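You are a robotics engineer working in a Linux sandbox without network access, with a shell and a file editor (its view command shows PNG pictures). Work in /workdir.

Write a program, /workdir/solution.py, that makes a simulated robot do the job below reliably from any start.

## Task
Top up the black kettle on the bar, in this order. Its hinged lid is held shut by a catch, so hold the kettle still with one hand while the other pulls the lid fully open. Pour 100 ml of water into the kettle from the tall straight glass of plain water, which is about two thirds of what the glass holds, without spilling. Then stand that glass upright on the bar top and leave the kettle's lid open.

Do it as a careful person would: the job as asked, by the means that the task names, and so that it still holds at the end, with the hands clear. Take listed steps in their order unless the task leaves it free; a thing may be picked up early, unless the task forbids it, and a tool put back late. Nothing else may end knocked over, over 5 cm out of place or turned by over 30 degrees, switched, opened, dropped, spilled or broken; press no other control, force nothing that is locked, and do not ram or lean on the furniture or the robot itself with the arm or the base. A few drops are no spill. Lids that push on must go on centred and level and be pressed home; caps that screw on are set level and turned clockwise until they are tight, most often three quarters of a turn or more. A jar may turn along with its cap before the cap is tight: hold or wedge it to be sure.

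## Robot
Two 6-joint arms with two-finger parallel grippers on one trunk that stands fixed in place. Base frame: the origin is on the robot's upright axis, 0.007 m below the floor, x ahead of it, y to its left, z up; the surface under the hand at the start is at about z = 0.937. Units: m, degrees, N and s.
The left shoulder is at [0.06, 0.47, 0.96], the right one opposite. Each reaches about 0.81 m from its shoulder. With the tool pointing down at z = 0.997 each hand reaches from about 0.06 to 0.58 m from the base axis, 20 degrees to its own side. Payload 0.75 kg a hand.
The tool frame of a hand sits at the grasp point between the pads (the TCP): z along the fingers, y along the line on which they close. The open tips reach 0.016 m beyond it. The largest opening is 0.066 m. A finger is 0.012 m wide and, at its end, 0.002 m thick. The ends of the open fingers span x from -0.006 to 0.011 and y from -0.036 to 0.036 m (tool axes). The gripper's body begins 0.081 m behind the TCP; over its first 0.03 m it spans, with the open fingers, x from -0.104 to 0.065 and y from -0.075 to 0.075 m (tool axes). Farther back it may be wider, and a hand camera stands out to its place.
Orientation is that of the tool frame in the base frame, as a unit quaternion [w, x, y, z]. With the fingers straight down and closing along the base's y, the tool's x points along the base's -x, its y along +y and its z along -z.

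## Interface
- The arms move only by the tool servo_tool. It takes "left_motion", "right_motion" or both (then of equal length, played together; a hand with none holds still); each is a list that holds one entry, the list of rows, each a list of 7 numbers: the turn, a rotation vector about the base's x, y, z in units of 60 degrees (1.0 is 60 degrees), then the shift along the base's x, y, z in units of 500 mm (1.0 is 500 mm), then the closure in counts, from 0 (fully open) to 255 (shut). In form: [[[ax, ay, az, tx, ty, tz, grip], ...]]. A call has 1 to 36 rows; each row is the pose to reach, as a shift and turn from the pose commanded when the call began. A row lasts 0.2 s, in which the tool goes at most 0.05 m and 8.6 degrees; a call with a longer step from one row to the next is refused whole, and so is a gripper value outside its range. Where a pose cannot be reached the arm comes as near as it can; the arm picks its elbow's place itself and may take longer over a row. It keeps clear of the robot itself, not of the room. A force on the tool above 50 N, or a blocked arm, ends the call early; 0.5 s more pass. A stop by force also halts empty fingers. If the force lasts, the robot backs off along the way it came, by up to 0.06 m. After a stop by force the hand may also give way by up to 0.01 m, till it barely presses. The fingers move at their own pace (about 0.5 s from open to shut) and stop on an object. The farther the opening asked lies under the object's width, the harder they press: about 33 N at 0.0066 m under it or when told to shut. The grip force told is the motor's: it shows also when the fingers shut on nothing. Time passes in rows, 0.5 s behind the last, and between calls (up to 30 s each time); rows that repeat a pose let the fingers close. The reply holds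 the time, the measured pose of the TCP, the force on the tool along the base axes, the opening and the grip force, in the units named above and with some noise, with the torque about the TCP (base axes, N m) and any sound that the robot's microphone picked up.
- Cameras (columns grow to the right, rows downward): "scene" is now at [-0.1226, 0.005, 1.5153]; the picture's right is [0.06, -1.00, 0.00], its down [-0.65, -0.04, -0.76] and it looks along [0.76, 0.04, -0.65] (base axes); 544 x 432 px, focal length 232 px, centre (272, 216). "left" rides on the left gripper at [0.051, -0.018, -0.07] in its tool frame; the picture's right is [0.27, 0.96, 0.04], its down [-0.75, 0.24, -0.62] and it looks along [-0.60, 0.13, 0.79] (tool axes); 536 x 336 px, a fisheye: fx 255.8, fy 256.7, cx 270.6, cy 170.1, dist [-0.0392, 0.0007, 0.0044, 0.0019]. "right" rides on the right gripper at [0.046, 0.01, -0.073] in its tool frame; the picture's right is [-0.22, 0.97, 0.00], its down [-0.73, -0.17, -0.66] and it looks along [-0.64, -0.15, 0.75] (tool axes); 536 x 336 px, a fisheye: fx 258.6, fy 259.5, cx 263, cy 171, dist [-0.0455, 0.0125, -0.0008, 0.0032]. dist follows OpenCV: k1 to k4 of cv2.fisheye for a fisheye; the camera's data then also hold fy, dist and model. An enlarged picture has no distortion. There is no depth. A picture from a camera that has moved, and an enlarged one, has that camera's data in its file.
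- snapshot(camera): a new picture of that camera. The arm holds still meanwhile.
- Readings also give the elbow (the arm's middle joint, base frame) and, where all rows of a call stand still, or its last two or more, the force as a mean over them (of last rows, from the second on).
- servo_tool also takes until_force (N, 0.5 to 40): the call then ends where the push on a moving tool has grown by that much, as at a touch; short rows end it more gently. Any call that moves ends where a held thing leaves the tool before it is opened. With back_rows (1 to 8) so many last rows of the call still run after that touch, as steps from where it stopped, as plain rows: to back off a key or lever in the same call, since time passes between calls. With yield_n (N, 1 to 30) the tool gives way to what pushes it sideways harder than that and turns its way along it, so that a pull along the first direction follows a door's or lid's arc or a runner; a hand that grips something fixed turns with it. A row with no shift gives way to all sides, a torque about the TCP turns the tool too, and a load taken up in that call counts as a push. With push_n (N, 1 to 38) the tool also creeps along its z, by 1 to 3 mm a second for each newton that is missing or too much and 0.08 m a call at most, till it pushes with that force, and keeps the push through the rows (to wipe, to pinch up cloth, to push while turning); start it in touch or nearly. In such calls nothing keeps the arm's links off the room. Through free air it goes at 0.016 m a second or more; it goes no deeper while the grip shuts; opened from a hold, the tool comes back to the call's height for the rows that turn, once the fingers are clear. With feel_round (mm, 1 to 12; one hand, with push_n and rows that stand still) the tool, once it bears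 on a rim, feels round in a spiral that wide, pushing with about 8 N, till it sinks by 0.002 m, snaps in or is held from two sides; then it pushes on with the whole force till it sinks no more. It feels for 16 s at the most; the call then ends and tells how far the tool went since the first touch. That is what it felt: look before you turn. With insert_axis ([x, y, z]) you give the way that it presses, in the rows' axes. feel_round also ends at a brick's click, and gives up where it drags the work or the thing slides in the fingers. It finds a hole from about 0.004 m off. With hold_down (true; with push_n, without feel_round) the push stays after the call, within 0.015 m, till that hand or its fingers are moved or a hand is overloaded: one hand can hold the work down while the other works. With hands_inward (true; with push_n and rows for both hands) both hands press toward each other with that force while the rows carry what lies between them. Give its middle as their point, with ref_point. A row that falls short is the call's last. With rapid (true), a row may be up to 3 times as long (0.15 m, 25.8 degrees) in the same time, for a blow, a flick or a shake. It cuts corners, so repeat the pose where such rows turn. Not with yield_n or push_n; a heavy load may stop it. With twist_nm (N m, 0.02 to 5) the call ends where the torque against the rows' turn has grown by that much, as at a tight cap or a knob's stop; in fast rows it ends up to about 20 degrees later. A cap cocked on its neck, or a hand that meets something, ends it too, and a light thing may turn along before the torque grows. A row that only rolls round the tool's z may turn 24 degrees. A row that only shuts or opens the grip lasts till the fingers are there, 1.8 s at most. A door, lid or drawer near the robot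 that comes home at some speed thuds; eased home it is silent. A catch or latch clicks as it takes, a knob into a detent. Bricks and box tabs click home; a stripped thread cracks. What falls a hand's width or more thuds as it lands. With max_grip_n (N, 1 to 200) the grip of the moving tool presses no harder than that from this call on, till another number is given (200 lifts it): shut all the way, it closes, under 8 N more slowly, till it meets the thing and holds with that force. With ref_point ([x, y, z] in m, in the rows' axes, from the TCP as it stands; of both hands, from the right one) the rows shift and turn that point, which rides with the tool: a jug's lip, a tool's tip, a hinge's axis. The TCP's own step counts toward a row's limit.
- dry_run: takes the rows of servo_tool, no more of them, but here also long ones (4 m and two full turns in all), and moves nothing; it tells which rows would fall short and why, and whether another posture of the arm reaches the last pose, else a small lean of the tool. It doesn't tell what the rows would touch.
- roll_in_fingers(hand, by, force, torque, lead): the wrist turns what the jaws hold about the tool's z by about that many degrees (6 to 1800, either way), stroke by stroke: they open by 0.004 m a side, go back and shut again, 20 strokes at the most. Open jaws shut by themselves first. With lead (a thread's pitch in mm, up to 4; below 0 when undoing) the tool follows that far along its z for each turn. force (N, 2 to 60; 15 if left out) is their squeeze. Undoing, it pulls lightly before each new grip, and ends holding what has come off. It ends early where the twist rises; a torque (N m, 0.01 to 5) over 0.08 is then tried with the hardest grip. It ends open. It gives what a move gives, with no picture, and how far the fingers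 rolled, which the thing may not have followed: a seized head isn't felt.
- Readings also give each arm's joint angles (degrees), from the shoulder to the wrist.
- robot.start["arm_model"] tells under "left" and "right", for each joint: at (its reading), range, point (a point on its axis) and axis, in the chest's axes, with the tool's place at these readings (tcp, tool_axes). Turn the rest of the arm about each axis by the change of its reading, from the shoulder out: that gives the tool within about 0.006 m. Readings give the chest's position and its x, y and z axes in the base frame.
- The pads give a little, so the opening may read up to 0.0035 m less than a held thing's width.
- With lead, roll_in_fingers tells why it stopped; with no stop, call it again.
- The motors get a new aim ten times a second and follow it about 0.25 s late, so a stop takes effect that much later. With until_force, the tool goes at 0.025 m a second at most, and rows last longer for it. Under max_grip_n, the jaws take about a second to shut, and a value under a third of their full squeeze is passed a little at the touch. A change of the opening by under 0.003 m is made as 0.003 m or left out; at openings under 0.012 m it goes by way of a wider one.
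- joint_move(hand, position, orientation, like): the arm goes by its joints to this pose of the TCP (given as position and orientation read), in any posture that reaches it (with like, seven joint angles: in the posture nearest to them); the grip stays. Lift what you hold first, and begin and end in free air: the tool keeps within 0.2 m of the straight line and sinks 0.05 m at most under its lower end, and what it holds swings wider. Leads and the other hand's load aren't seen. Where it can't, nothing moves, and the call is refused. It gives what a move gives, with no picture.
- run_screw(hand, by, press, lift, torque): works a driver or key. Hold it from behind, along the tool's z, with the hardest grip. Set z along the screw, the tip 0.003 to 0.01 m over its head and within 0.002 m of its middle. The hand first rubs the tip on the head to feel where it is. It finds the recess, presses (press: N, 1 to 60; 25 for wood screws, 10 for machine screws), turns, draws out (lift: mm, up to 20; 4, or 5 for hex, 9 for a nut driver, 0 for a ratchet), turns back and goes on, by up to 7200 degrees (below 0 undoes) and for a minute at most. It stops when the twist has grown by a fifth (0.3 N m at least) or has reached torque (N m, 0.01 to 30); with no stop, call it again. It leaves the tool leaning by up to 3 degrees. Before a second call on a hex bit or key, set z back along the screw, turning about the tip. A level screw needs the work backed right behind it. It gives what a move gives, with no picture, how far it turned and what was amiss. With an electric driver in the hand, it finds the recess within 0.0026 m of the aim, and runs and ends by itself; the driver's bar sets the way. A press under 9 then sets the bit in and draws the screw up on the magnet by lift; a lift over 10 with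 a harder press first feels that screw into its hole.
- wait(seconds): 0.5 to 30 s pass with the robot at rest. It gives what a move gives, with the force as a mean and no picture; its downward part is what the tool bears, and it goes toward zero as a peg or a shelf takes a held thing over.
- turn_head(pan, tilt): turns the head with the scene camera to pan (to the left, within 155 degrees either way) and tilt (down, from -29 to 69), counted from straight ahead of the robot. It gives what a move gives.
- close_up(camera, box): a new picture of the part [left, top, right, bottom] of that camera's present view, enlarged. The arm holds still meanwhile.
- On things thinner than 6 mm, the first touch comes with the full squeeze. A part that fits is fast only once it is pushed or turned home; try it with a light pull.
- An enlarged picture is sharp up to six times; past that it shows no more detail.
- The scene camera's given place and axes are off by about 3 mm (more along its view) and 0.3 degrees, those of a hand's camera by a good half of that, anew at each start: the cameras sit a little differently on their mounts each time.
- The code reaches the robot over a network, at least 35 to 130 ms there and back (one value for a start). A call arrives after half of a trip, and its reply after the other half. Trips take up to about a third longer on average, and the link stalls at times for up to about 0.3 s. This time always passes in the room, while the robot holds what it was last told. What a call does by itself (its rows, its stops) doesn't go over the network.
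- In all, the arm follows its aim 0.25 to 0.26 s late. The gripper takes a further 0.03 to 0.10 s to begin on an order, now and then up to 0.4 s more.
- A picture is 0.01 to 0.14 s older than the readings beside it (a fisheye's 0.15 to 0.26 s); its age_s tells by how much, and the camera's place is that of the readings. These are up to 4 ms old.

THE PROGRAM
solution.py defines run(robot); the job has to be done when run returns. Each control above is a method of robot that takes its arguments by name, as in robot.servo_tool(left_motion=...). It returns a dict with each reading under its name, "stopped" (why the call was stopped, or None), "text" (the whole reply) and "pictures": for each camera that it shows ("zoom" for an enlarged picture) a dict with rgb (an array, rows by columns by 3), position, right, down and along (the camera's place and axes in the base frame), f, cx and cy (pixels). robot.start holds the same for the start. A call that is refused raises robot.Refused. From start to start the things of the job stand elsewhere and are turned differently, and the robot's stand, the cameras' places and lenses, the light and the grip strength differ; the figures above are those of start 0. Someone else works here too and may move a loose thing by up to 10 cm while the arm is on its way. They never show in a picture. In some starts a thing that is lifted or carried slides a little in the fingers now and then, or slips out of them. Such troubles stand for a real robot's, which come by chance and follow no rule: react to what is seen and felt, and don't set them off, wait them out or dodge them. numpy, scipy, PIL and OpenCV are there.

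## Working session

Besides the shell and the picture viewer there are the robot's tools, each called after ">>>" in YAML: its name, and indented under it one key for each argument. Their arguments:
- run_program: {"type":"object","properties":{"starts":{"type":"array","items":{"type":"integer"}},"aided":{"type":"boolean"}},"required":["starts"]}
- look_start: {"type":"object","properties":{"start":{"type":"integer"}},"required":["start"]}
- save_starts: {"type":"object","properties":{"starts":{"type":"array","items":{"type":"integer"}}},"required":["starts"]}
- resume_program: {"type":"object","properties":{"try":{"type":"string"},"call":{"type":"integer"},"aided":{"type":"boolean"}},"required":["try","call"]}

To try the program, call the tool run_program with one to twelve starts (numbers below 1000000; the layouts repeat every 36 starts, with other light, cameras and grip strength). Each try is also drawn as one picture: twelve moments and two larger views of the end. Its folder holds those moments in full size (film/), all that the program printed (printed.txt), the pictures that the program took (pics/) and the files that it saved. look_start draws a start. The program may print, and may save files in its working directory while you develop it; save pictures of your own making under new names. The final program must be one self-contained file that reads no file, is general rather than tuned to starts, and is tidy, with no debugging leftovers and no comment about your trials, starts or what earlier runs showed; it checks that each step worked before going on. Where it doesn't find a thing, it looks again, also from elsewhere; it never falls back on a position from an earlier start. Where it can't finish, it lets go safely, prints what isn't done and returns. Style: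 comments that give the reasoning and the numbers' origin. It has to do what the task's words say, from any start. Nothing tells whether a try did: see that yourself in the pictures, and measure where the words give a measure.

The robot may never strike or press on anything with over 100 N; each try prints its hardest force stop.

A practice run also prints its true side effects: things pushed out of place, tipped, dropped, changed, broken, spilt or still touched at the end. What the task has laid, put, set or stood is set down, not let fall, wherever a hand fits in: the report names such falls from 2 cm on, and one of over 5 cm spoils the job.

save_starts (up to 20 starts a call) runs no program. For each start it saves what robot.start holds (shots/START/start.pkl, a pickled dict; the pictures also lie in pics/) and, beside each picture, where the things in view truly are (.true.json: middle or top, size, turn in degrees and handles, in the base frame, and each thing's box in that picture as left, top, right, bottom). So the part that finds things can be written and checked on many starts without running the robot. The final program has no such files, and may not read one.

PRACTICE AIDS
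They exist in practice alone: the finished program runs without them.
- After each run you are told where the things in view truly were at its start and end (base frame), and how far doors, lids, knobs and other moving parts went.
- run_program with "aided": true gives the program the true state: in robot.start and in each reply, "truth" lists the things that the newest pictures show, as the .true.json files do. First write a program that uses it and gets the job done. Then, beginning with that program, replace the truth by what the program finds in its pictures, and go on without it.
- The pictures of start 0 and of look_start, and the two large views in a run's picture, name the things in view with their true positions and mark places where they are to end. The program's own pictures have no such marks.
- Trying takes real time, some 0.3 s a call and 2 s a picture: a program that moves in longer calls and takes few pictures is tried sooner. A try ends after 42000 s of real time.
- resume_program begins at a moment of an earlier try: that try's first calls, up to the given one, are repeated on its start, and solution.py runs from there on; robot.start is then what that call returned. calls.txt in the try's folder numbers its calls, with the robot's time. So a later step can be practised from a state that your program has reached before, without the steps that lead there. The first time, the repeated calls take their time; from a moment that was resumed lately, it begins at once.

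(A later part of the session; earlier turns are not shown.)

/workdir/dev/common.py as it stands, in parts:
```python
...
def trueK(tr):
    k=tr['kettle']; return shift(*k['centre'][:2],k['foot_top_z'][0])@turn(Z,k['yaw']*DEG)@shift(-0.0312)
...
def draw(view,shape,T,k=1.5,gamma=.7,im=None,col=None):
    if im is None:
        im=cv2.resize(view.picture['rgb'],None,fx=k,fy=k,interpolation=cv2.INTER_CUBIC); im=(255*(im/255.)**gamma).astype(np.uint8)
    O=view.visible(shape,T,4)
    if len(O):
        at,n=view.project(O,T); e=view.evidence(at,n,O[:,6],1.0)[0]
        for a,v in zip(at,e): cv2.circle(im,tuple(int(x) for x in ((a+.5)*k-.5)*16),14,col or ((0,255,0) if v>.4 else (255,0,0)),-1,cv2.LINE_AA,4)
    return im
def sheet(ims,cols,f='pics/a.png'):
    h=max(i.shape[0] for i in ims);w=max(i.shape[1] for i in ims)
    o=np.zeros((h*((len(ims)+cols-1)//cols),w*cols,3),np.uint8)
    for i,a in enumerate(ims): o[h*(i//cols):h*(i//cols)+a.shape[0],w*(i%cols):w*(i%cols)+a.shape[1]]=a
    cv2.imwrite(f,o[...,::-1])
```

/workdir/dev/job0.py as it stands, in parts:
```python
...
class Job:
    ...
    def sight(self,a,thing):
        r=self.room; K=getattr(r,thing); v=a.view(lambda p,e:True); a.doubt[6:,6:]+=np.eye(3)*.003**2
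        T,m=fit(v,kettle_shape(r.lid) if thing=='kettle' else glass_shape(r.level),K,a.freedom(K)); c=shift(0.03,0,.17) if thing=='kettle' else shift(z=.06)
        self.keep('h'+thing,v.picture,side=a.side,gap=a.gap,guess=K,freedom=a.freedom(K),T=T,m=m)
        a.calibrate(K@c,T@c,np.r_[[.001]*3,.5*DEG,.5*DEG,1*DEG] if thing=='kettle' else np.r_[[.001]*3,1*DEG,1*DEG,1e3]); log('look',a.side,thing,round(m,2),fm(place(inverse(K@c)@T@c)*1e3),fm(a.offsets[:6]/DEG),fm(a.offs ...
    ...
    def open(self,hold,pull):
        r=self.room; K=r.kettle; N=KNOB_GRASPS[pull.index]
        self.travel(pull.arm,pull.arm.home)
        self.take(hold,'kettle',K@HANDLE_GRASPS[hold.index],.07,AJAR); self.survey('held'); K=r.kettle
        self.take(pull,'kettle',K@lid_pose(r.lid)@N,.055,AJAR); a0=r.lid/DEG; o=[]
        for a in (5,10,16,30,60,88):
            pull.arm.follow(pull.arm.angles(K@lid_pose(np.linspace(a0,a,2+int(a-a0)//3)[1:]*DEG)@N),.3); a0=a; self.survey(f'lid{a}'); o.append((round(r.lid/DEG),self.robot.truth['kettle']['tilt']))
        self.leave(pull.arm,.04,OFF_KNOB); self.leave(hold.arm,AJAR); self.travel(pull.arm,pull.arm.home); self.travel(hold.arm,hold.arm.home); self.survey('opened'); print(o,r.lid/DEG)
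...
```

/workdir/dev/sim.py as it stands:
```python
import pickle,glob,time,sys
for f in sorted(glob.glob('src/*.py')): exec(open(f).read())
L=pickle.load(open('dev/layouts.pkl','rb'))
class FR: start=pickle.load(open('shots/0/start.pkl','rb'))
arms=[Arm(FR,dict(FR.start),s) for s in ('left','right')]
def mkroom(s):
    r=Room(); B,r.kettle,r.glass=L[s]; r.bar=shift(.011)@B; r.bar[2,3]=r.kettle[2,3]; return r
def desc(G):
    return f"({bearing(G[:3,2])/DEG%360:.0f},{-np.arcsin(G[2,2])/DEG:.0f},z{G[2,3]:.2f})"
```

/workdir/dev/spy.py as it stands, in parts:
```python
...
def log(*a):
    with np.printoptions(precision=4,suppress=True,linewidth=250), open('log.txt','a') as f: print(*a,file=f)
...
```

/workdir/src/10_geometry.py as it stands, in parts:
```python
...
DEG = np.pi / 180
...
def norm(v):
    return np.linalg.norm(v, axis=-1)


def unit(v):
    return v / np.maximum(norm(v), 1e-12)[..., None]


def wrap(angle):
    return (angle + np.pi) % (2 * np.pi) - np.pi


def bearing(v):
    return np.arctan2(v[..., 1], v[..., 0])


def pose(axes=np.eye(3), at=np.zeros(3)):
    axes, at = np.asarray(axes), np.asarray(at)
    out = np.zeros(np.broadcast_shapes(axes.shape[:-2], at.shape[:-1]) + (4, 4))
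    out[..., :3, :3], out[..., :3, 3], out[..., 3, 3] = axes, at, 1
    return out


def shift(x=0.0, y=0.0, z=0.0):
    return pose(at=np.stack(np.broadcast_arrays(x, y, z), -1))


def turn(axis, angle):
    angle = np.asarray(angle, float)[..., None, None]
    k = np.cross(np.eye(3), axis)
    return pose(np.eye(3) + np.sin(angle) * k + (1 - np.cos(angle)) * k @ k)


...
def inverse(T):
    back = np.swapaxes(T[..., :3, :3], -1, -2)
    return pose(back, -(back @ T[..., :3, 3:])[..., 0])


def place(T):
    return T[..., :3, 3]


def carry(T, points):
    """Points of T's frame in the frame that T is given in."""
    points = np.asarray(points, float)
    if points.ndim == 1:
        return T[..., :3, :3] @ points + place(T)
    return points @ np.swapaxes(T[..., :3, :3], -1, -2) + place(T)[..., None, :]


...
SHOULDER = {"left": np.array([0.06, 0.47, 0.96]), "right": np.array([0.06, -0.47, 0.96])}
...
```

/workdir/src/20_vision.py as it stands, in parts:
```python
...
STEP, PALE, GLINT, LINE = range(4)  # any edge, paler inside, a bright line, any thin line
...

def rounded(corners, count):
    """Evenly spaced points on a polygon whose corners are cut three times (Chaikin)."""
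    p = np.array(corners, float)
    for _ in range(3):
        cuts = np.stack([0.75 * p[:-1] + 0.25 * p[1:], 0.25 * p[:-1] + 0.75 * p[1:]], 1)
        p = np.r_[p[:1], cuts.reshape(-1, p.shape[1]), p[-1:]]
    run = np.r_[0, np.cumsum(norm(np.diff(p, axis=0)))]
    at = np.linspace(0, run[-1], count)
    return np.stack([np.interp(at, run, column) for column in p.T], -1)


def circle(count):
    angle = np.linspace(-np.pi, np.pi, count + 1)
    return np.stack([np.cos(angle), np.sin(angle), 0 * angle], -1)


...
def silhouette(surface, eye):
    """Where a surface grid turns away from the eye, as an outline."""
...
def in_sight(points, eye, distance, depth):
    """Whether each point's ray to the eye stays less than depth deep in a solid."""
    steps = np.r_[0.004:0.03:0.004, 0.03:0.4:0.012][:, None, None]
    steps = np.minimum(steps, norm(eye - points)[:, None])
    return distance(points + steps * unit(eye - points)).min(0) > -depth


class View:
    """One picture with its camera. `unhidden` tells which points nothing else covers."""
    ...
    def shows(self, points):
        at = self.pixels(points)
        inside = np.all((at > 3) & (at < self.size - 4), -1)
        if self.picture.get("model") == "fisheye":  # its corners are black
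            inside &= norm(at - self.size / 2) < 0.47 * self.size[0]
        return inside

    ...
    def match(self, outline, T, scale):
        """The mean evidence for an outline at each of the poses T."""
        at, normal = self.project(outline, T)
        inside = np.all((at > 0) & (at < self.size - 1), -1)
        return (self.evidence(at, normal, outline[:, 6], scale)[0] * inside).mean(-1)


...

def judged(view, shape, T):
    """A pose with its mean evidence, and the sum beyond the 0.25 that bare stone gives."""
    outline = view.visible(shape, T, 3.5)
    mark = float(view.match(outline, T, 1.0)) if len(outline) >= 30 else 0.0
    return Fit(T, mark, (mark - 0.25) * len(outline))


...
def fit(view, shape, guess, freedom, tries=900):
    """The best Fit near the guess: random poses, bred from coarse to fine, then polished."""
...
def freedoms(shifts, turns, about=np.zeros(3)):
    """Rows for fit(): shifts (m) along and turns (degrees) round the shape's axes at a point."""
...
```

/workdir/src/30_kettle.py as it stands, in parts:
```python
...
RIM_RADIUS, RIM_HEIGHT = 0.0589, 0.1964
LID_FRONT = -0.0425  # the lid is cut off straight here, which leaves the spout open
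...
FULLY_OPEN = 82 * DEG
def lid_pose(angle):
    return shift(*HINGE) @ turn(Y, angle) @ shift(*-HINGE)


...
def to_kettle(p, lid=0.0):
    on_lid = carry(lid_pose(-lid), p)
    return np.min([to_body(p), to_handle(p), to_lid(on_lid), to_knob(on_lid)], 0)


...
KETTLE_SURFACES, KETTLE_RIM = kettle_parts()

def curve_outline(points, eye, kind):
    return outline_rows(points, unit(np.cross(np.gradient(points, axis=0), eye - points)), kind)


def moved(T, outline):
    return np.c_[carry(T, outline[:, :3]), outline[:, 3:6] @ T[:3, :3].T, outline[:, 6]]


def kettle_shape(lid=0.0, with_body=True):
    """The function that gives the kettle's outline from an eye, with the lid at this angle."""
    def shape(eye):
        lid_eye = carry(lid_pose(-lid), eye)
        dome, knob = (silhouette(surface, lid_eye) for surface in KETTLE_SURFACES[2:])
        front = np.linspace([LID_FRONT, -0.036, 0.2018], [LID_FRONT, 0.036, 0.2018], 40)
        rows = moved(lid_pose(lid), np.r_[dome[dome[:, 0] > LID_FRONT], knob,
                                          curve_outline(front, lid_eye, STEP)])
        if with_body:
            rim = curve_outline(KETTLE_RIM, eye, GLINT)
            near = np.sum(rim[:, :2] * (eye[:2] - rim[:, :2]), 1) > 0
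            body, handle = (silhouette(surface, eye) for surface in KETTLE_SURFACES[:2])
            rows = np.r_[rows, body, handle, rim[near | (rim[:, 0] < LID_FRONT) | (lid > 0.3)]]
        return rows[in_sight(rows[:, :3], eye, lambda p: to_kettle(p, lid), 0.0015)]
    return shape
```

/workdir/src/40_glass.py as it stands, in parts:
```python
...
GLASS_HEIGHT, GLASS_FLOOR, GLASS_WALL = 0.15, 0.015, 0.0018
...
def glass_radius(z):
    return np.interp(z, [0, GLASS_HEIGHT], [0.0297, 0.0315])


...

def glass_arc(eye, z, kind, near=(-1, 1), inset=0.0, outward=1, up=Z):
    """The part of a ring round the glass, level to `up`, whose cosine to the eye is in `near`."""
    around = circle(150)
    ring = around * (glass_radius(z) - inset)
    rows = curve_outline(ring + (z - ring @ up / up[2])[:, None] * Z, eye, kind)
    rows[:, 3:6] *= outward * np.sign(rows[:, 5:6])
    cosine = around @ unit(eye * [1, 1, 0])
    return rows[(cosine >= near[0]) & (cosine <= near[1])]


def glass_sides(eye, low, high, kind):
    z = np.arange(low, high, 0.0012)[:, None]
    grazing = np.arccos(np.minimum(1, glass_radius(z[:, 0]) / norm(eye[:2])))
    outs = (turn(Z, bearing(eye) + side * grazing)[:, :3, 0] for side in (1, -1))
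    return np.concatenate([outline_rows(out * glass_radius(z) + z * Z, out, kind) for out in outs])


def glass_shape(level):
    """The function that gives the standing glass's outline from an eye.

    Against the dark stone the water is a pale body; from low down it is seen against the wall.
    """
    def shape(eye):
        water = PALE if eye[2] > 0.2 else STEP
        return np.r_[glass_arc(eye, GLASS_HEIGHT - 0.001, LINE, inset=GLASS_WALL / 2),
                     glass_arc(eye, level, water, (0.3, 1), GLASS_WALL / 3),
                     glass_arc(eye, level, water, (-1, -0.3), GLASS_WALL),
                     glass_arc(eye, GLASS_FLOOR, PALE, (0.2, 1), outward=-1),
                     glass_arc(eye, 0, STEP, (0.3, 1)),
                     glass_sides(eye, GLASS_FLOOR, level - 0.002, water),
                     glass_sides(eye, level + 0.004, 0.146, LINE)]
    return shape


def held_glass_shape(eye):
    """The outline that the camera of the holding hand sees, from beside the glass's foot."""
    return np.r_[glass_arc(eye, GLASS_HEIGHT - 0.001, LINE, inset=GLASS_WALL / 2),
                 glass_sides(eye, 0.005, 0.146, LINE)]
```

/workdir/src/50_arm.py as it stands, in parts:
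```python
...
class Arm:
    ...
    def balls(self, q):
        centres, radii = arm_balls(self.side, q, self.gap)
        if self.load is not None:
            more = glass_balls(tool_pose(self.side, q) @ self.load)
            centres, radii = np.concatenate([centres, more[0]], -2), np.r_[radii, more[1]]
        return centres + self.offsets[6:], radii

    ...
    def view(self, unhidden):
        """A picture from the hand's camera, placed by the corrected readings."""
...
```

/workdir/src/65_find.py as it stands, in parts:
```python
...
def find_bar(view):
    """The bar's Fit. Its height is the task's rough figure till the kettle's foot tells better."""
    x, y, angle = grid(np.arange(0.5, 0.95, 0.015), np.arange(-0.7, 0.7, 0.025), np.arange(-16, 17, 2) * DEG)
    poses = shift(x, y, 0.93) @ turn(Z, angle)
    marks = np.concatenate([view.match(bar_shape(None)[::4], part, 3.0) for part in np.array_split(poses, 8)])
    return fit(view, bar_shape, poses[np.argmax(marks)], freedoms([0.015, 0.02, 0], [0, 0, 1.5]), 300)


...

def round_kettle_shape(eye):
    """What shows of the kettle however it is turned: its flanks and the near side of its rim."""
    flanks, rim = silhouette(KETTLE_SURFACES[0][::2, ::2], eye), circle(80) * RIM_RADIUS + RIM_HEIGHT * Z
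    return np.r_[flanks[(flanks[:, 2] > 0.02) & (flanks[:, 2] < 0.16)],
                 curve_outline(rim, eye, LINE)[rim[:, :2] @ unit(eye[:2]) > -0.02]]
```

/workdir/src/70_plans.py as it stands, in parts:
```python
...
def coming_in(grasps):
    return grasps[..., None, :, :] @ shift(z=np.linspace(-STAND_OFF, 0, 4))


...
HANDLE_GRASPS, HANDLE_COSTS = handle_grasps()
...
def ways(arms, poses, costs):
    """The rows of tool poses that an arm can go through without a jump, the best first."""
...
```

View /workdir/start0/pics/000_scene.png

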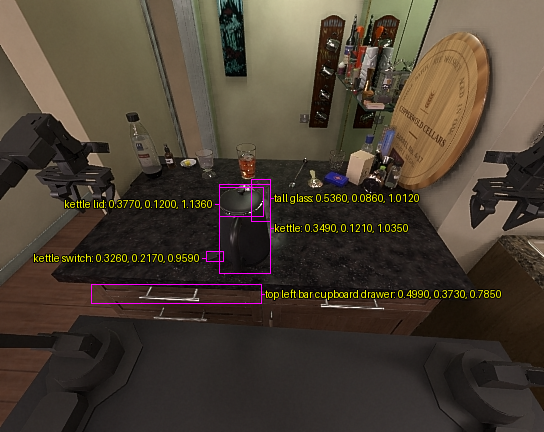

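```bash
cd /workdir && python - <<'E'
import json,pickle
o=[]
for s in range(36):
    T={t['name']:t for t in json.load(open(f'shots/{s}/pics/000_scene.true.json'))['things']}
    d=pickle.load(open(f'shots/{s}/start.pkl','rb'))
    o.append((T['kettle lid']['now'],d['head pan, tilt']))
print(o); print([k for k in d]); print(T['tall glass'],T['kettle lid'],list(T))
E
python - <<'E'
import re
p='/workdir/src/30_kettle.py'; s=open(p).read()
a=s.index('def kettle_shape'); 
s=s[:a]+'''def kettle_shape(lid):
    """The function that gives the kettle's outline from an eye, with the lid at this angle."""
    def shape(eye):
        lid_eye = carry(lid_pose(-lid), eye)
        body, handle = (silhouette(surface, eye) for surface in KETTLE_SURFACES[:2])
        dome, knob = (silhouette(surface, lid_eye) for surface in KETTLE_SURFACES[2:])
        front = np.linspace([LID_FRONT, -0.036, 0.2018], [LID_FRONT, 0.036, 0.2018], 40)
        top = np.r_[dome[dome[:, 0] > LID_FRONT], knob, curve_outline(front, lid_eye, STEP)]
        rim = curve_outline(KETTLE_RIM, eye, GLINT)
        near = np.sum(rim[:, :2] * (eye[:2] - rim[:, :2]), 1) > 0
        rows = np.r_[moved(lid_pose(lid), top), body, handle,
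                     rim[near | (rim[:, 0] < LID_FRONT) | (lid > 0.3)]]
        return rows[in_sight(rows[:, :3], eye, lambda p: to_kettle(p, lid), 0.0015)]
    return shape


def round_kettle_shape(eye):
    """What shows of the kettle however it is turned: its flanks, its foot and its near rim."""
    aside = turn(Z, bearing(eye))  # so that the spout is on the far side
    body = moved(aside, silhouette(KETTLE_SURFACES[0][::2, ::2], carry(inverse(aside), eye)))
    rim = circle(80) * RIM_RADIUS + RIM_HEIGHT * Z
    return np.r_[body[body[:, 2] < 0.16], curve_outline(rim, eye, GLINT)[rim @ aside[:3, 0] > -0.02]]


'''
open(p,'w').write(s)
p='/workdir/src/65_find.py'; s=open(p).read()
a=s.index('def round_kettle_shape')
s=s[:a]+'''def fit_kettle(view, guess, rise):
    """The kettle's best Fit near a place, however it is turned, and the lid's angle: left
    alone, the lid is either down or fully open. `rise` is the doubt about the height."""
    spot = fit(view, round_kettle_shape, guess, freedoms([0.012, 0.012, rise], 0), 400).pose
    poses, found = spot @ turn(Z, np.arange(0, 360, 8) * DEG), []
    for lid in (0.0, FULLY_OPEN):
        shape = kettle_shape(lid)
        support = np.array([judged(view, shape, T, 2.0).support for T in poses])
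        peaks = np.flatnonzero(support == ndimage.maximum_filter1d(support, 3, mode="wrap"))
        found += [(fit(view, shape, poses[i], freedoms([0.003, 0.003, rise], [0, 0, 5]), 200), lid)
                  for i in peaks[np.argsort(-support[peaks])[:3]]]
    return max(found, key=lambda pair: pair[0].support)


def read_level(view, T):
    """The water's height on the axis of a glass at pose T, and how clearly it shows."""
    levels = np.arange(GLASS_FLOOR + 0.005, 0.11, 0.0003)
    fits = [judged(view, level_shape(level, T[2, :3]), T, 1.4) for level in levels]
    best = np.argmax([found.support for found in fits])
    return levels[best], fits[best].mark


def fit_glass(view, guess, rise):
    """The standing glass's best Fit near a place, and its water level."""
    freedom = freedoms([0.008, 0.008, rise], 0)
    spot = fit(view, glass_shape(None), guess, freedom, 400).pose
    level = read_level(view, spot)[0]
    return fit(view, glass_shape(level), spot, freedom / 3, 200), level


'''
open(p,'w').write(s)
p='/workdir/src/20_vision.py'; s=open(p).read()
s=s.replace("def judged(view, shape, T):","def judged(view, shape, T, scale=1.0):").replace("view.match(outline, T, 1.0)) if","view.match(outline, T, scale)) if")
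open(p,'w').write(s)
p='/workdir/src/40_glass.py'; s=open(p).read()
a=s.index('def glass_shape'); b=s.index('def held_glass_shape')
s=s[:a]+'''def water_edge(eye):
    """Against the dark stone the water is a pale body; from low down it is seen against the wall."""
    return PALE if eye[2] > 0.2 else STEP


def level_shape(level, up=Z):
    """The function that gives the near and the far edge of the water's surface from an eye."""
    def shape(eye):
        return np.r_[glass_arc(eye, level, water_edge(eye), (0.4, 1), GLASS_WALL / 3, up=up),
                     glass_arc(eye, level, water_edge(eye), (-1, -0.3), 1.3 * GLASS_WALL, up=up)]
    return shape


def glass_shape(level):
    """The function that gives the standing glass's outline from an eye; the level may be None."""
    def shape(eye):
        rows = np.r_[glass_arc(eye, GLASS_HEIGHT - 0.001, LINE, inset=GLASS_WALL / 2),
                     glass_arc(eye, GLASS_FLOOR, PALE, (0.2, 1), outward=-1),
                     glass_arc(eye, 0, STEP, (0.3, 1))]
        if level is None:
            return np.r_[rows, glass_sides(eye, GLASS_FLOOR, 0.146, LINE)]
        return np.r_[rows, level_shape(level)(eye), glass_sides(eye, level + 0.004, 0.146, LINE),
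                     glass_sides(eye, GLASS_FLOOR, level - 0.002, water_edge(eye))]
    return shape


'''+s[b:]
open(p,'w').write(s)
E
cat > dev/e1.py <<'E'
exec(open('dev/common.py').read()); exec(open('dev/sim.py').read())
def past(balls):
    def unhidden(points, eye):
        rays = unit(points-eye); to = balls[0]-eye
        along = np.clip(rays @ to.T, 0, norm(points-eye)[:,None])
        return np.all(norm(along[...,None]*rays[:,None]-to) > balls[1], 1)
    return unhidden
rng=np.random.default_rng(1)
for run in ('011_start26','011_start9','012_start3','014_start19'):
    P=[p for p in pickle.load(open(f'runs/{run}/pics.pkl','rb')) if p['tag']=='kettle' and (p['truth']['kettle lid']['now']<4 or p['truth']['kettle lid']['now']>78)]
    for p in P:
        K=trueK(p['truth']); b=p.get('balls')
        v=View(p['pic'],b and past([np.concatenate(x) for x in zip(*b)])); t=time.time()
        f,lid=fit_kettle(v,K@shift(*rng.normal(0,.01,2))@turn(Z,1),.004); D=inverse(K)@f.pose
        print(run[-7:],round(f.mark,2),round(f.support),(place(f.pose)-place(K))*1e3,round(bearing(D[:3,0])/DEG,1),round(lid/DEG),p['truth']['kettle lid']['now'],round(time.time()-t,1))
E
python dev/e1.py
```

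```text
[(-0.0, [3.4, 40.7]), (-0.0, [-2.8, 29.4]), (-0.0, [5.9, 34.1]), (-0.0, [1.4, 44.0]), (-0.0, [-13.3, 36.2]), (-0.0, [-4.2, 40.4]), (-0.0, [10.2, 44.2]), (-0.0, [-2.1, 31.2]), (-0.0, [13.2, 49.4]), (-0.0, [7.6, 33.8]), (-0.0, [2.7, 42.6]), (-0.0, [-3.6, 35.1]), (-0.0, [9.9, 34.0]), (-0.0, [-6.0, 47.1]), (-0.0, [-6.7, 42.8]), (-0.0, [4.1, 33.8]), (-0.0, [12.9, 31.0]), (-0.0, [-12.4, 44.0]), (-0.0, [-8.9, 29.1]), (-0.0, [-0.7, 42.7]), (-0.0, [-13.4, 34.6]), (-0.0, [4.2, 37.5]), (-0.0, [-14.5, 44.1]), (-0.0, [2.6, 38.7]), (-0.0, [11.0, 42.2]), (-0.0, [-3.1, 37.4]), (-0.0, [-1.0, 38.2]), (-0.0, [-2.5, 33.2]), (-0.0, [-13.9, 40.4]), (-0.0, [3.2, 45.4]), (-0.0, [-2.8, 28.7]), (-0.0, [-8.3, 36.2]), (-0.0, [1.6, 45.0]), (-0.0, [-13.8, 47.4]), (-0.0, [-6.4, 46.0]), (-0.0, [1.8, 41.0])]
['stopped', 'text', 'time', 'left_position', 'left_orientation', 'left_contact_force', 'left_ft_torque', 'left_finger_gap', 'left_finger_force', 'left_joint angles', 'left_elbow', 'right_position', 'right_orientation', 'right_contact_force', 'right_ft_torque', 'right_finger_gap', 'right_finger_force', 'right_joint angles', 'right_elbow', 'chest position', 'chest axes', 'head pan, tilt', 'pictures', 'arm_model']
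{'name': 'tall glass', 'centre': [0.664, 0.185, 0.997], 'size': [0.064, 0.062, 0.15], 'yaw': 128.0, 'tilt': 0, 'foot_top_z': [0.922, 1.072], 'box': [227, 169, 245, 205]} {'name': 'kettle lid', 'centre': [0.418, -0.063, 1.12], 'handles': [[0.424, -0.047, 1.144]], 'moves': 'turns', 'axis': [0.92, -0.4, 0.0], 'pivot': [0.394, -0.116, 1.12], 'now': -0.0, 'shut_open': [0.0, 82.0], 'box': [279, 187, 318, 210]} ['kettle', 'kettle lid', 'tall glass', 'bar top', 'green bottle cap', 'green-capped bottle']
start26 0.63 131 [-1.2 -2.  -0.7] 0.5 0 -0.0 3.3
start26 0.64 127 [-0.8 -2.4 -1.3] 0.9 0 -0.0 3.3
start26 0.6 113 [ 19.7  -0.7 -11.8] 2.2 0 -0.0 3.2
start26 0.58 131 [ 17.9  -1.3 -11.6] 2.5 0 -0.0 3.3
start26 0.61 131 [ 17.   -1.3 -11.2] 2.7 0 -0.0 3.2
start26 0.68 68 [ 2.6 -3.7 -1. ] 2.8 82 82.0 2.9
start26 0.59 138 [ 3.7 -2.1 -3.3] -0.1 82 82.0 3.2
start26 0.63 145 [ 4.  -1.4 -3.7] -0.3 82 81.8 3.2
start26 0.67 145 [ 2.2 -3.  -3.9] 0.0 82 81.9 3.1
start26 0.68 155 [ 2.5 -2.9 -4.1] 0.2 82 81.9 3.1
_start9 0.64 157 [ 9.2  4.7 -0.6] 0.9 0 -0.0 3.1
_start9 0.6 131 [29.7 -1.6 -8.5] 5.1 0 -0.0 3.2
_start9 0.53 98 [ 28.7   0.3 -10. ] 2.6 0 -0.0 3.3
_start9 0.58 127 [2.7 4.8 3.2] 1.5 0 -0.0 3.1
_start9 0.56 110 [25.   1.1 -7.9] 0.8 0 -0.0 3.3
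_start9 0.62 118 [4.4 5.8 2.4] 1.5 0 -0.0 2.9
_start9 0.62 133 [5.2 5.6 1.9] 0.0 0 -0.0 3.1
_start3 0.55 140 [ 20.8  -2.9 -12.4] 2.0 0 -0.0 3.2
_start3 0.54 119 [13.2 -2.4 -7.4] 1.2 0 -0.0 3.1
_start3 0.56 82 [15.3 -3.5 -6.4] 0.6 0 2.5 3.0
_start3 0.69 88 [ 6.3 -1.9 -1.9] -1.0 82 82.0 2.9
_start3 0.68 206 [ 3.3 -1.1 -2.7] -0.3 82 82.0 3.2
start19 0.49 113 [15.4  3.2 -8.3] 0.4 0 -0.0 3.4
```

```bash
cd /workdir && cat > dev/e2.py <<'E'
exec(open('dev/e1.py').read().split('rng=')[0])
ims=[]
for run,i in (('011_start26',3),('012_start3',0),('014_start19',0)):
    p=[p for p in pickle.load(open(f'runs/{run}/pics.pkl','rb')) if p['tag']=='kettle'][i]
    K=trueK(p['truth']); b=p.get('balls')
    v=View(p['pic'],b and past([np.concatenate(x) for x in zip(*b)]))
    f,lid=fit_kettle(v,K@shift(.005),.004); g=fit(v,kettle_shape(0),K,freedoms([.003,.003,0],[0,0,3]),200); r=fit(v,round_kettle_shape,K,freedoms([.012,.012,.004],0),400)
    print([(round(x.mark,2),(place(x.pose)-place(K))*1e3) for x in (f,g,r)])
    ims+=[draw(v,kettle_shape(0),x.pose,2,.55)[250:720,370:720] for x in (f,g)]
sheet(ims[0::2]+ims[1::2],3)
E
python dev/e2.py
```

```text
[(0.59, array([ 17.1,  -1.5, -11. ])), (0.53, array([-0.5, -1.6,  0. ])), (0.57, array([15.4, -0.3, -8. ]))]
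[(0.65, array([ 0.6, -0.5, -0.7])), (0.64, array([-0.2, -0.4,  0. ])), (0.5, array([15.9, -2.2, -6.7]))]
[(0.5, array([15.6,  3.3, -8.3])), (0.62, array([-0.7,  1.6,  0. ])), (0.44, array([11.4,  3.5, -3.3]))]
```

View /workdir/pics/a.png

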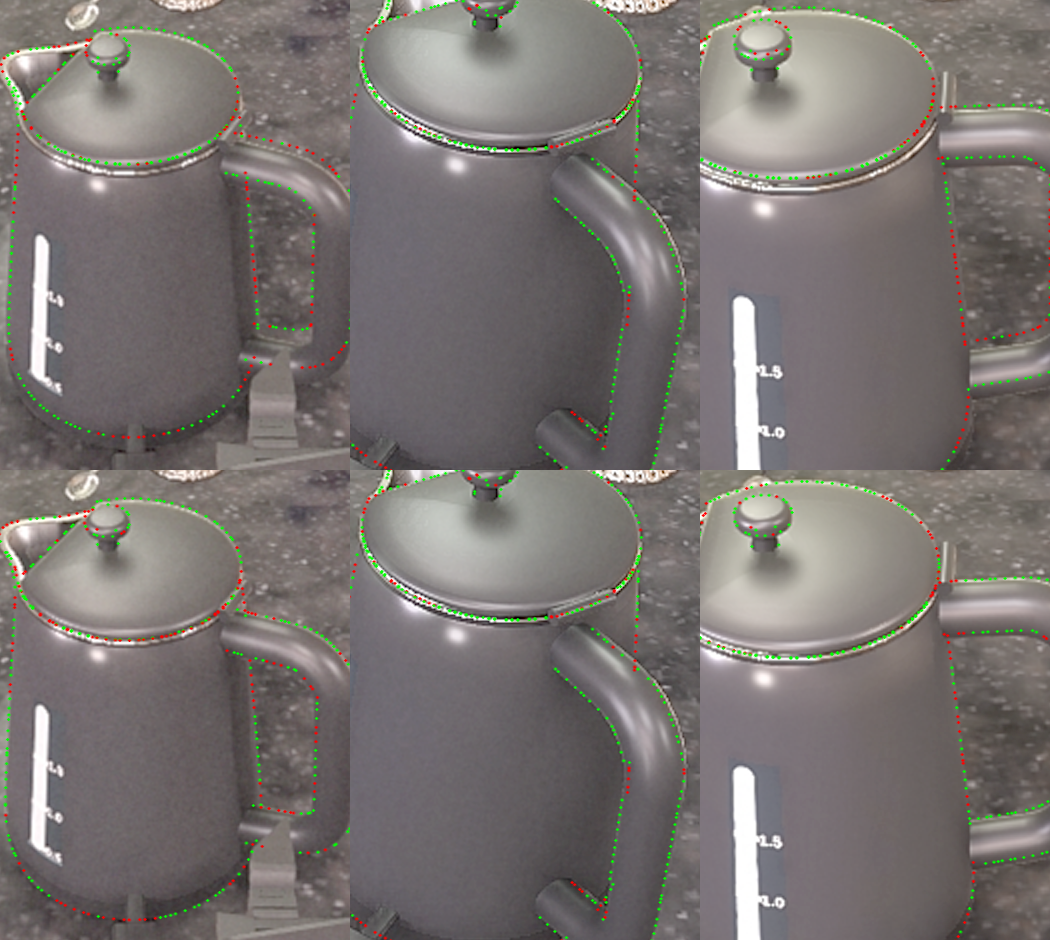

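```bash
cd /workdir && cat > dev/e3.py <<'E'
exec(open('dev/e1.py').read().split('rng=')[0])
from scipy.signal import find_peaks
def scan(v,T,r,zs,kind,sg=1):
    eye=carry(inverse(T),v.eye); o=[]
    for z in zs:
        c=circle(160)*r+z*Z; rows=curve_outline(c,eye,kind); rows[:,3:6]*=sg*np.sign(rows[:,5:6]); rows=rows[c[:,:2]@unit(eye[:2])>.3*r]; o.append(v.match(rows,T,1.))
    o=np.array(o); i=find_peaks(o)[0]; i=np.sort(i[np.argsort(-o[i])][:3]); return [(float(round(zs[k]*1e3,1)),float(round(o[k],2))) for k in i]
S=[]
for run in glob.glob('runs/007_*'):
    for e in pickle.load(open(run+'/log.pkl','rb')):
        if e[0]=='kettle': S.append((run,e[1]['pictures']['zoom'],e[2])); break
for run,pic,tr in S:
    K=trueK(tr); v=View(pic); g=fit(v,kettle_shape(0),K,freedoms([.002,.002,.002],[0,0,2]),300)
    print(run[-7:],round(g.mark,2),(place(g.pose)-place(K))*1e3,scan(v,g.pose,.0786,np.arange(-.005,.03,.0003),PALE),scan(v,g.pose,.0786,np.arange(-.005,.03,.0003),PALE,-1),scan(v,g.pose,.0585,np.arange(.19,.21,.0003),GLINT))
import json
E=[]
for s in range(36):
    d=pickle.load(open(f'shots/{s}/start.pkl','rb')); v=View(d['pictures']['scene']); _,K,G=L[s]
    B=find_bar(v); ray=inverse(B.pose)[:3,:3]@unit(place(B.pose)-v.eye)
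    B2=fit(v,bar_shape,B.pose,np.r_[freedoms([.004,.004,0],[0,0,.5]),[np.r_[.015*ray,0,0,0]]],300); E.append(B2.pose[2,3]-K[2,3]); print(s,round(K[2,3],3),round(E[-1]*1e3),round(B2.mark,2),end=' | ')
print(np.mean(E),np.std(E))
E
python dev/e3.py
```

```text
_start1 0.73 [ 1.5 -0.2  3.2] [(-4.1, 0.43), (3.4, 0.25), (28.3, 0.02)] [(4.9, 0.29), (17.5, 0.72), (28.3, 0.14)] [(191.5, 0.37), (195.7, 0.79), (201.7, 0.46)]
_start8 0.66 [-0.9 -1.4  2.6] [(-4.7, 0.26), (-1.7, 0.41), (5.2, 0.09)] [(4.0, 0.38), (17.2, 0.64), (22.3, 0.27)] [(196.0, 0.67), (199.0, 0.63), (202.3, 0.65)]
_start6 0.61 [ 1.  -2.8 -2. ] [(-4.7, 0.36), (4.6, 0.31), (28.0, 0.02)] [(-0.2, 0.1), (6.1, 0.19), (18.1, 0.75)] [(194.8, 0.62), (200.5, 0.09), (207.1, 0.17)]
_start4 0.7 [-3.6  0.1  0.8] [(-4.1, 0.24), (4.3, 0.15), (12.7, 0.07)] [(-4.1, 0.01), (4.3, 0.28), (17.5, 0.76)] [(191.5, 0.23), (195.4, 0.5), (201.1, 0.24)]
_start0 0.71 [-1.9 -1.8  1.3] [(-2.6, 0.29), (4.9, 0.32), (10.6, 0.08)] [(4.3, 0.22), (18.4, 0.55), (27.1, 0.17)] [(190.9, 0.35), (195.4, 0.88), (202.3, 0.61)]
start24 0.66 [ 3.7 -1.4 -0.1] [(-4.7, 0.3), (1.3, 0.27), (3.7, 0.29)] [(4.6, 0.29), (17.5, 0.42), (21.7, 0.24)] [(195.7, 0.65), (197.5, 0.41), (202.0, 0.4)]
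0 0.937 -3 0.65 | 1 0.927 9 0.65 | 2 0.935 -2 0.7 | 3 0.93 5 0.67 | 4 0.929 3 0.6 | 5 0.935 -1 0.66 | 6 0.928 4 0.7 | 7 0.938 -1 0.59 | 8 0.937 -3 0.74 | 9 0.939 -2 0.64 | 10 0.924 8 0.66 | 11 0.932 4 0.68 | 12 0.923 4 0.67 | 13 0.924 10 0.68 | 14 0.935 -2 0.65 | 15 0.931 6 0.62 | 16 0.939 -8 0.7 | 17 0.937 -4 0.72 | 18 0.924 8 0.63 | 19 0.923 7 0.7 | 20 0.925 5 0.67 | 21 0.937 -6 0.65 | 22 0.928 3 0.71 | 23 0.931 1 0.68 | 24 0.935 -2 0.73 | 25 0.928 4 0.68 | 26 0.926 4 0.65 | 27 0.921 9 0.64 | 28 0.92 9 0.74 | 29 0.938 -5 0.63 | 30 0.937 -3 0.63 | 31 0.934 -1 0.67 | 32 0.923 6 0.69 | 33 0.922 9 0.71 | 34 0.921 6 0.73 | 35 0.922 10 0.65 | 0.0025312266747587217 0.0049882318402887605
```

```bash
cd /workdir && python - <<'E'
p='/workdir/src/30_kettle.py'; s=open(p).read()
a=s.index('def curve_outline'); b=s.index('def kettle_shape')
helpers=s[a:b]
s=s[:a]+'''def kettle_bands(eye):
    """The near halves of the steel rim and of the edge between the body and its darker foot."""
    return np.r_[ring_outline(KETTLE_RIM, eye, GLINT, (0, 1)),
                 ring_outline(circle(160) * 0.0786 + 0.0175 * Z, eye, PALE, (0.25, 1), -1)]


def kettle_shape(lid):
    """The function that gives the kettle's outline from an eye, with the lid at this angle."""
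    def shape(eye):
        lid_eye = carry(lid_pose(-lid), eye)
        body, handle = (silhouette(surface, eye) for surface in KETTLE_SURFACES[:2])
        dome, knob = (silhouette(surface, lid_eye) for surface in KETTLE_SURFACES[2:])
        front = np.linspace([LID_FRONT, -0.036, 0.2018], [LID_FRONT, 0.036, 0.2018], 40)
        top = np.r_[dome[dome[:, 0] > LID_FRONT], knob, curve_outline(front, lid_eye, STEP)]
        far_rim = ring_outline(KETTLE_RIM, eye, GLINT, (-1, 0))
        rows = np.r_[moved(lid_pose(lid), top), body, handle, kettle_bands(eye),
                     far_rim[(far_rim[:, 0] < LID_FRONT) | (lid > 0.3)]]
        return rows[in_sight(rows[:, :3], eye, lambda p: to_kettle(p, lid), 0.0015)]
    return shape


def round_kettle_shape(eye):
    """What shows of the kettle however it is turned."""
    aside = turn(Z, bearing(eye))  # this puts the spout out of sight
    eye = carry(inverse(aside), eye)
    body = silhouette(KETTLE_SURFACES[0][::2, ::2], eye)
    return moved(aside, np.r_[body[body[:, 2] < 0.16], kettle_bands(eye)])


'''
open(p,'w').write(s)
p='/workdir/src/20_vision.py'; s=open(p).read()
s=s.replace("def rounded(",helpers.replace("def moved",'''def ring_outline(points, eye, kind, near, outward=1):
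    """The part of a ring round z whose cosine to the eye lies in `near`; outward 1 is up."""
    rows = curve_outline(points, eye, kind)
    rows[:, 3:6] *= outward * np.copysign(1, rows[:, 5:6])
    cosine = unit(points[:, :2]) @ unit(eye[:2])
    return rows[(cosine >= near[0]) & (cosine <= near[1])]


def moved''')+"def rounded(")
open(p,'w').write(s)
p='/workdir/src/40_glass.py'; s=open(p).read()
a=s.index('def glass_arc'); b=s.index('def glass_sides')
s=s[:a]+'''def glass_arc(eye, z, kind, near=(-1, 1), inset=0.0, outward=1, up=Z):
    """The outline of a ring round the glass that is level to `up`."""
    ring = circle(150) * (glass_radius(z) - inset)
    return ring_outline(ring + (z - ring @ up / up[2])[:, None] * Z, eye, kind, near, outward)


'''+s[b:]
open(p,'w').write(s)
p='/workdir/src/65_find.py'; s=open(p).read()
a=s.index('def fit_kettle')
s=s[:a]+'''def along_sight(view, T, spread):
    """The row for fit() that moves a thing at pose T along the line of sight."""
    return [np.r_[spread * unit(carry(inverse(T), view.eye) - 0.1 * Z), 0, 0, 0]]


'''+s[a:].replace("freedoms([0.012, 0.012, rise], 0)","np.r_[freedoms([0.012, 0.012, 0], 0), along_sight(view, guess, rise)]").replace("freedoms([0.003, 0.003, rise], [0, 0, 5])","np.r_[freedoms([0.003, 0.003, 0], [0, 0, 5]), along_sight(view, poses[i], rise)]")
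open(p,'w').write(s)
E
sed -i 's/turn(Z,1),.004)/turn(Z,1),.01)/; s/shift(\*rng.normal(0,.01,2))/shift(*rng.normal(0,[.01,.01,.006]))/' dev/e1.py; python dev/e1.py
```

```text
start26 0.64 154 [ 0.4 -1.9 -1.7] 0.4 0 -0.0 3.2
start26 0.64 147 [ 0.8 -2.3 -2.5] 0.7 0 -0.0 3.2
start26 0.65 144 [ 1.6 -2.  -1.4] 1.2 0 -0.0 3.2
start26 0.57 145 [ 2.8 -1.7 -3.1] 0.4 0 -0.0 3.1
start26 0.59 152 [ 3.4 -1.3 -4.4] 2.4 0 -0.0 3.1
start26 0.68 71 [ 5.3 -3.4 -3. ] 3.1 82 82.0 2.9
start26 0.61 165 [ 4.9 -1.8 -4.6] 0.5 82 82.0 3.3
start26 0.63 163 [ 4.  -1.3 -4.1] -0.2 82 81.8 3.4
start26 0.68 168 [ 3.4 -3.  -4.8] 0.0 82 81.9 3.3
start26 0.69 178 [ 3.9 -3.  -5.2] 0.1 82 81.9 3.3
_start9 0.64 170 [7.3 5.  0.2] -0.7 0 -0.0 3.2
_start9 0.61 156 [7.2 5.1 0.5] 0.4 0 -0.0 3.3
_start9 0.61 138 [5.9 4.  1. ] 1.7 0 -0.0 3.4
_start9 0.6 148 [5.2 4.2 1.7] 1.6 0 -0.0 3.3
_start9 0.54 114 [ 29.2   0.5 -10.6] 1.0 0 -0.0 3.3
_start9 0.62 125 [5.5 5.6 1.7] 1.5 0 -0.0 3.3
_start9 0.6 141 [5.8 5.4 1.4] 0.3 0 -0.0 3.4
_start3 0.65 202 [ 1.2 -0.7 -1.2] -0.5 0 -0.0 3.5
_start3 0.65 188 [ 1.5 -0.9 -1.2] -0.4 0 -0.0 3.4
_start3 0.6 111 [ 1.7 -1.6 -1.7] -0.7 0 2.5 3.4
_start3 0.65 90 [ 6.1 -1.7 -4. ] 0.2 82 82.0 3.2
_start3 0.67 222 [ 3.1 -1.1 -2.6] -0.3 82 82.0 3.6
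start19 0.63 207 [-1.8  1.5  1. ] 1.5 0 -0.0 3.6
```

```bash
cd /workdir && cat > dev/p3.py <<'E'
exec(open('dev/sim.py').read())
print(len(HANDLE_GRASPS)); 
for z in (.095,.125,.18):
    G=HANDLE_GRASPS[np.abs(HANDLE_GRASPS[:,2,3]-z)<.014]; print(z,sorted(set(np.round(bearing(G[:,:3,2])/DEG%360).astype(int).tolist())))
r=mkroom(5); a=arms[1]
# reach map: distance of kettle from shoulder x relative yaw
for rel in range(-60,61,10):
    best=0
    for d in np.arange(.4,.72,.005):
        K=shift(.06+d,-.47,.93)@turn(Z,rel*DEG)
        w=ways([a],K@coming_in(HANDLE_GRASPS),HANDLE_COSTS)
        if w: best=d; g=desc(HANDLE_GRASPS[w[0].index])
    print(rel,round(best,3),g)
for s in L:
    K=L[s][1]; o=[]
    for h in SHOULDER:
        v=place(K)-SHOULDER[h]; o+=[(round(float(norm(v[:2])),2),round(wrap(bearing(K[:3,0])-bearing(v))/DEG))]
    if abs(bearing(K[:3,0]))<1.1: print(s,o)
E
python dev/p3.py
```

```text
380
0.095 [90, 100, 110, 120, 130, 140, 150, 160, 170, 180, 190, 200, 210, 220, 230, 240, 250, 260, 270]
0.125 [80, 90, 100, 110, 120, 130, 140, 150, 160, 170, 180, 190, 200, 210, 220, 230, 240, 250, 260, 270, 280]
0.18 [80, 90, 100, 110, 120, 130, 230, 240, 250, 260, 270, 280]
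-60 0.68 (80,-0,z0.13)
-50 0.65 (80,12,z0.18)
-40 0.615 (80,12,z0.18)
-30 0.575 (80,12,z0.18)
-20 0.535 (80,12,z0.18)
-10 0.475 (80,-0,z0.13)
0 0.425 (80,-0,z0.13)
10 0.475 (280,-0,z0.13)
20 0.535 (280,12,z0.18)
30 0.575 (280,12,z0.18)
40 0.615 (280,12,z0.18)
50 0.65 (280,12,z0.18)
60 0.68 (280,-0,z0.13)
2 [(0.79, 53), (0.55, -34)]
4 [(0.57, 75), (0.66, -24)]
5 [(0.81, 74), (0.55, -10)]
6 [(0.72, 52), (0.55, -43)]
16 [(0.64, 31), (0.62, -66)]
17 [(0.63, 34), (0.61, -64)]
20 [(0.62, 91), (0.6, -9)]
26 [(0.61, 4), (0.63, -95)]
30 [(0.63, 79), (0.65, -15)]
31 [(0.63, 36), (0.53, -73)]
32 [(0.65, 39), (0.62, -56)]
34 [(0.64, 112), (0.56, 9)]
```

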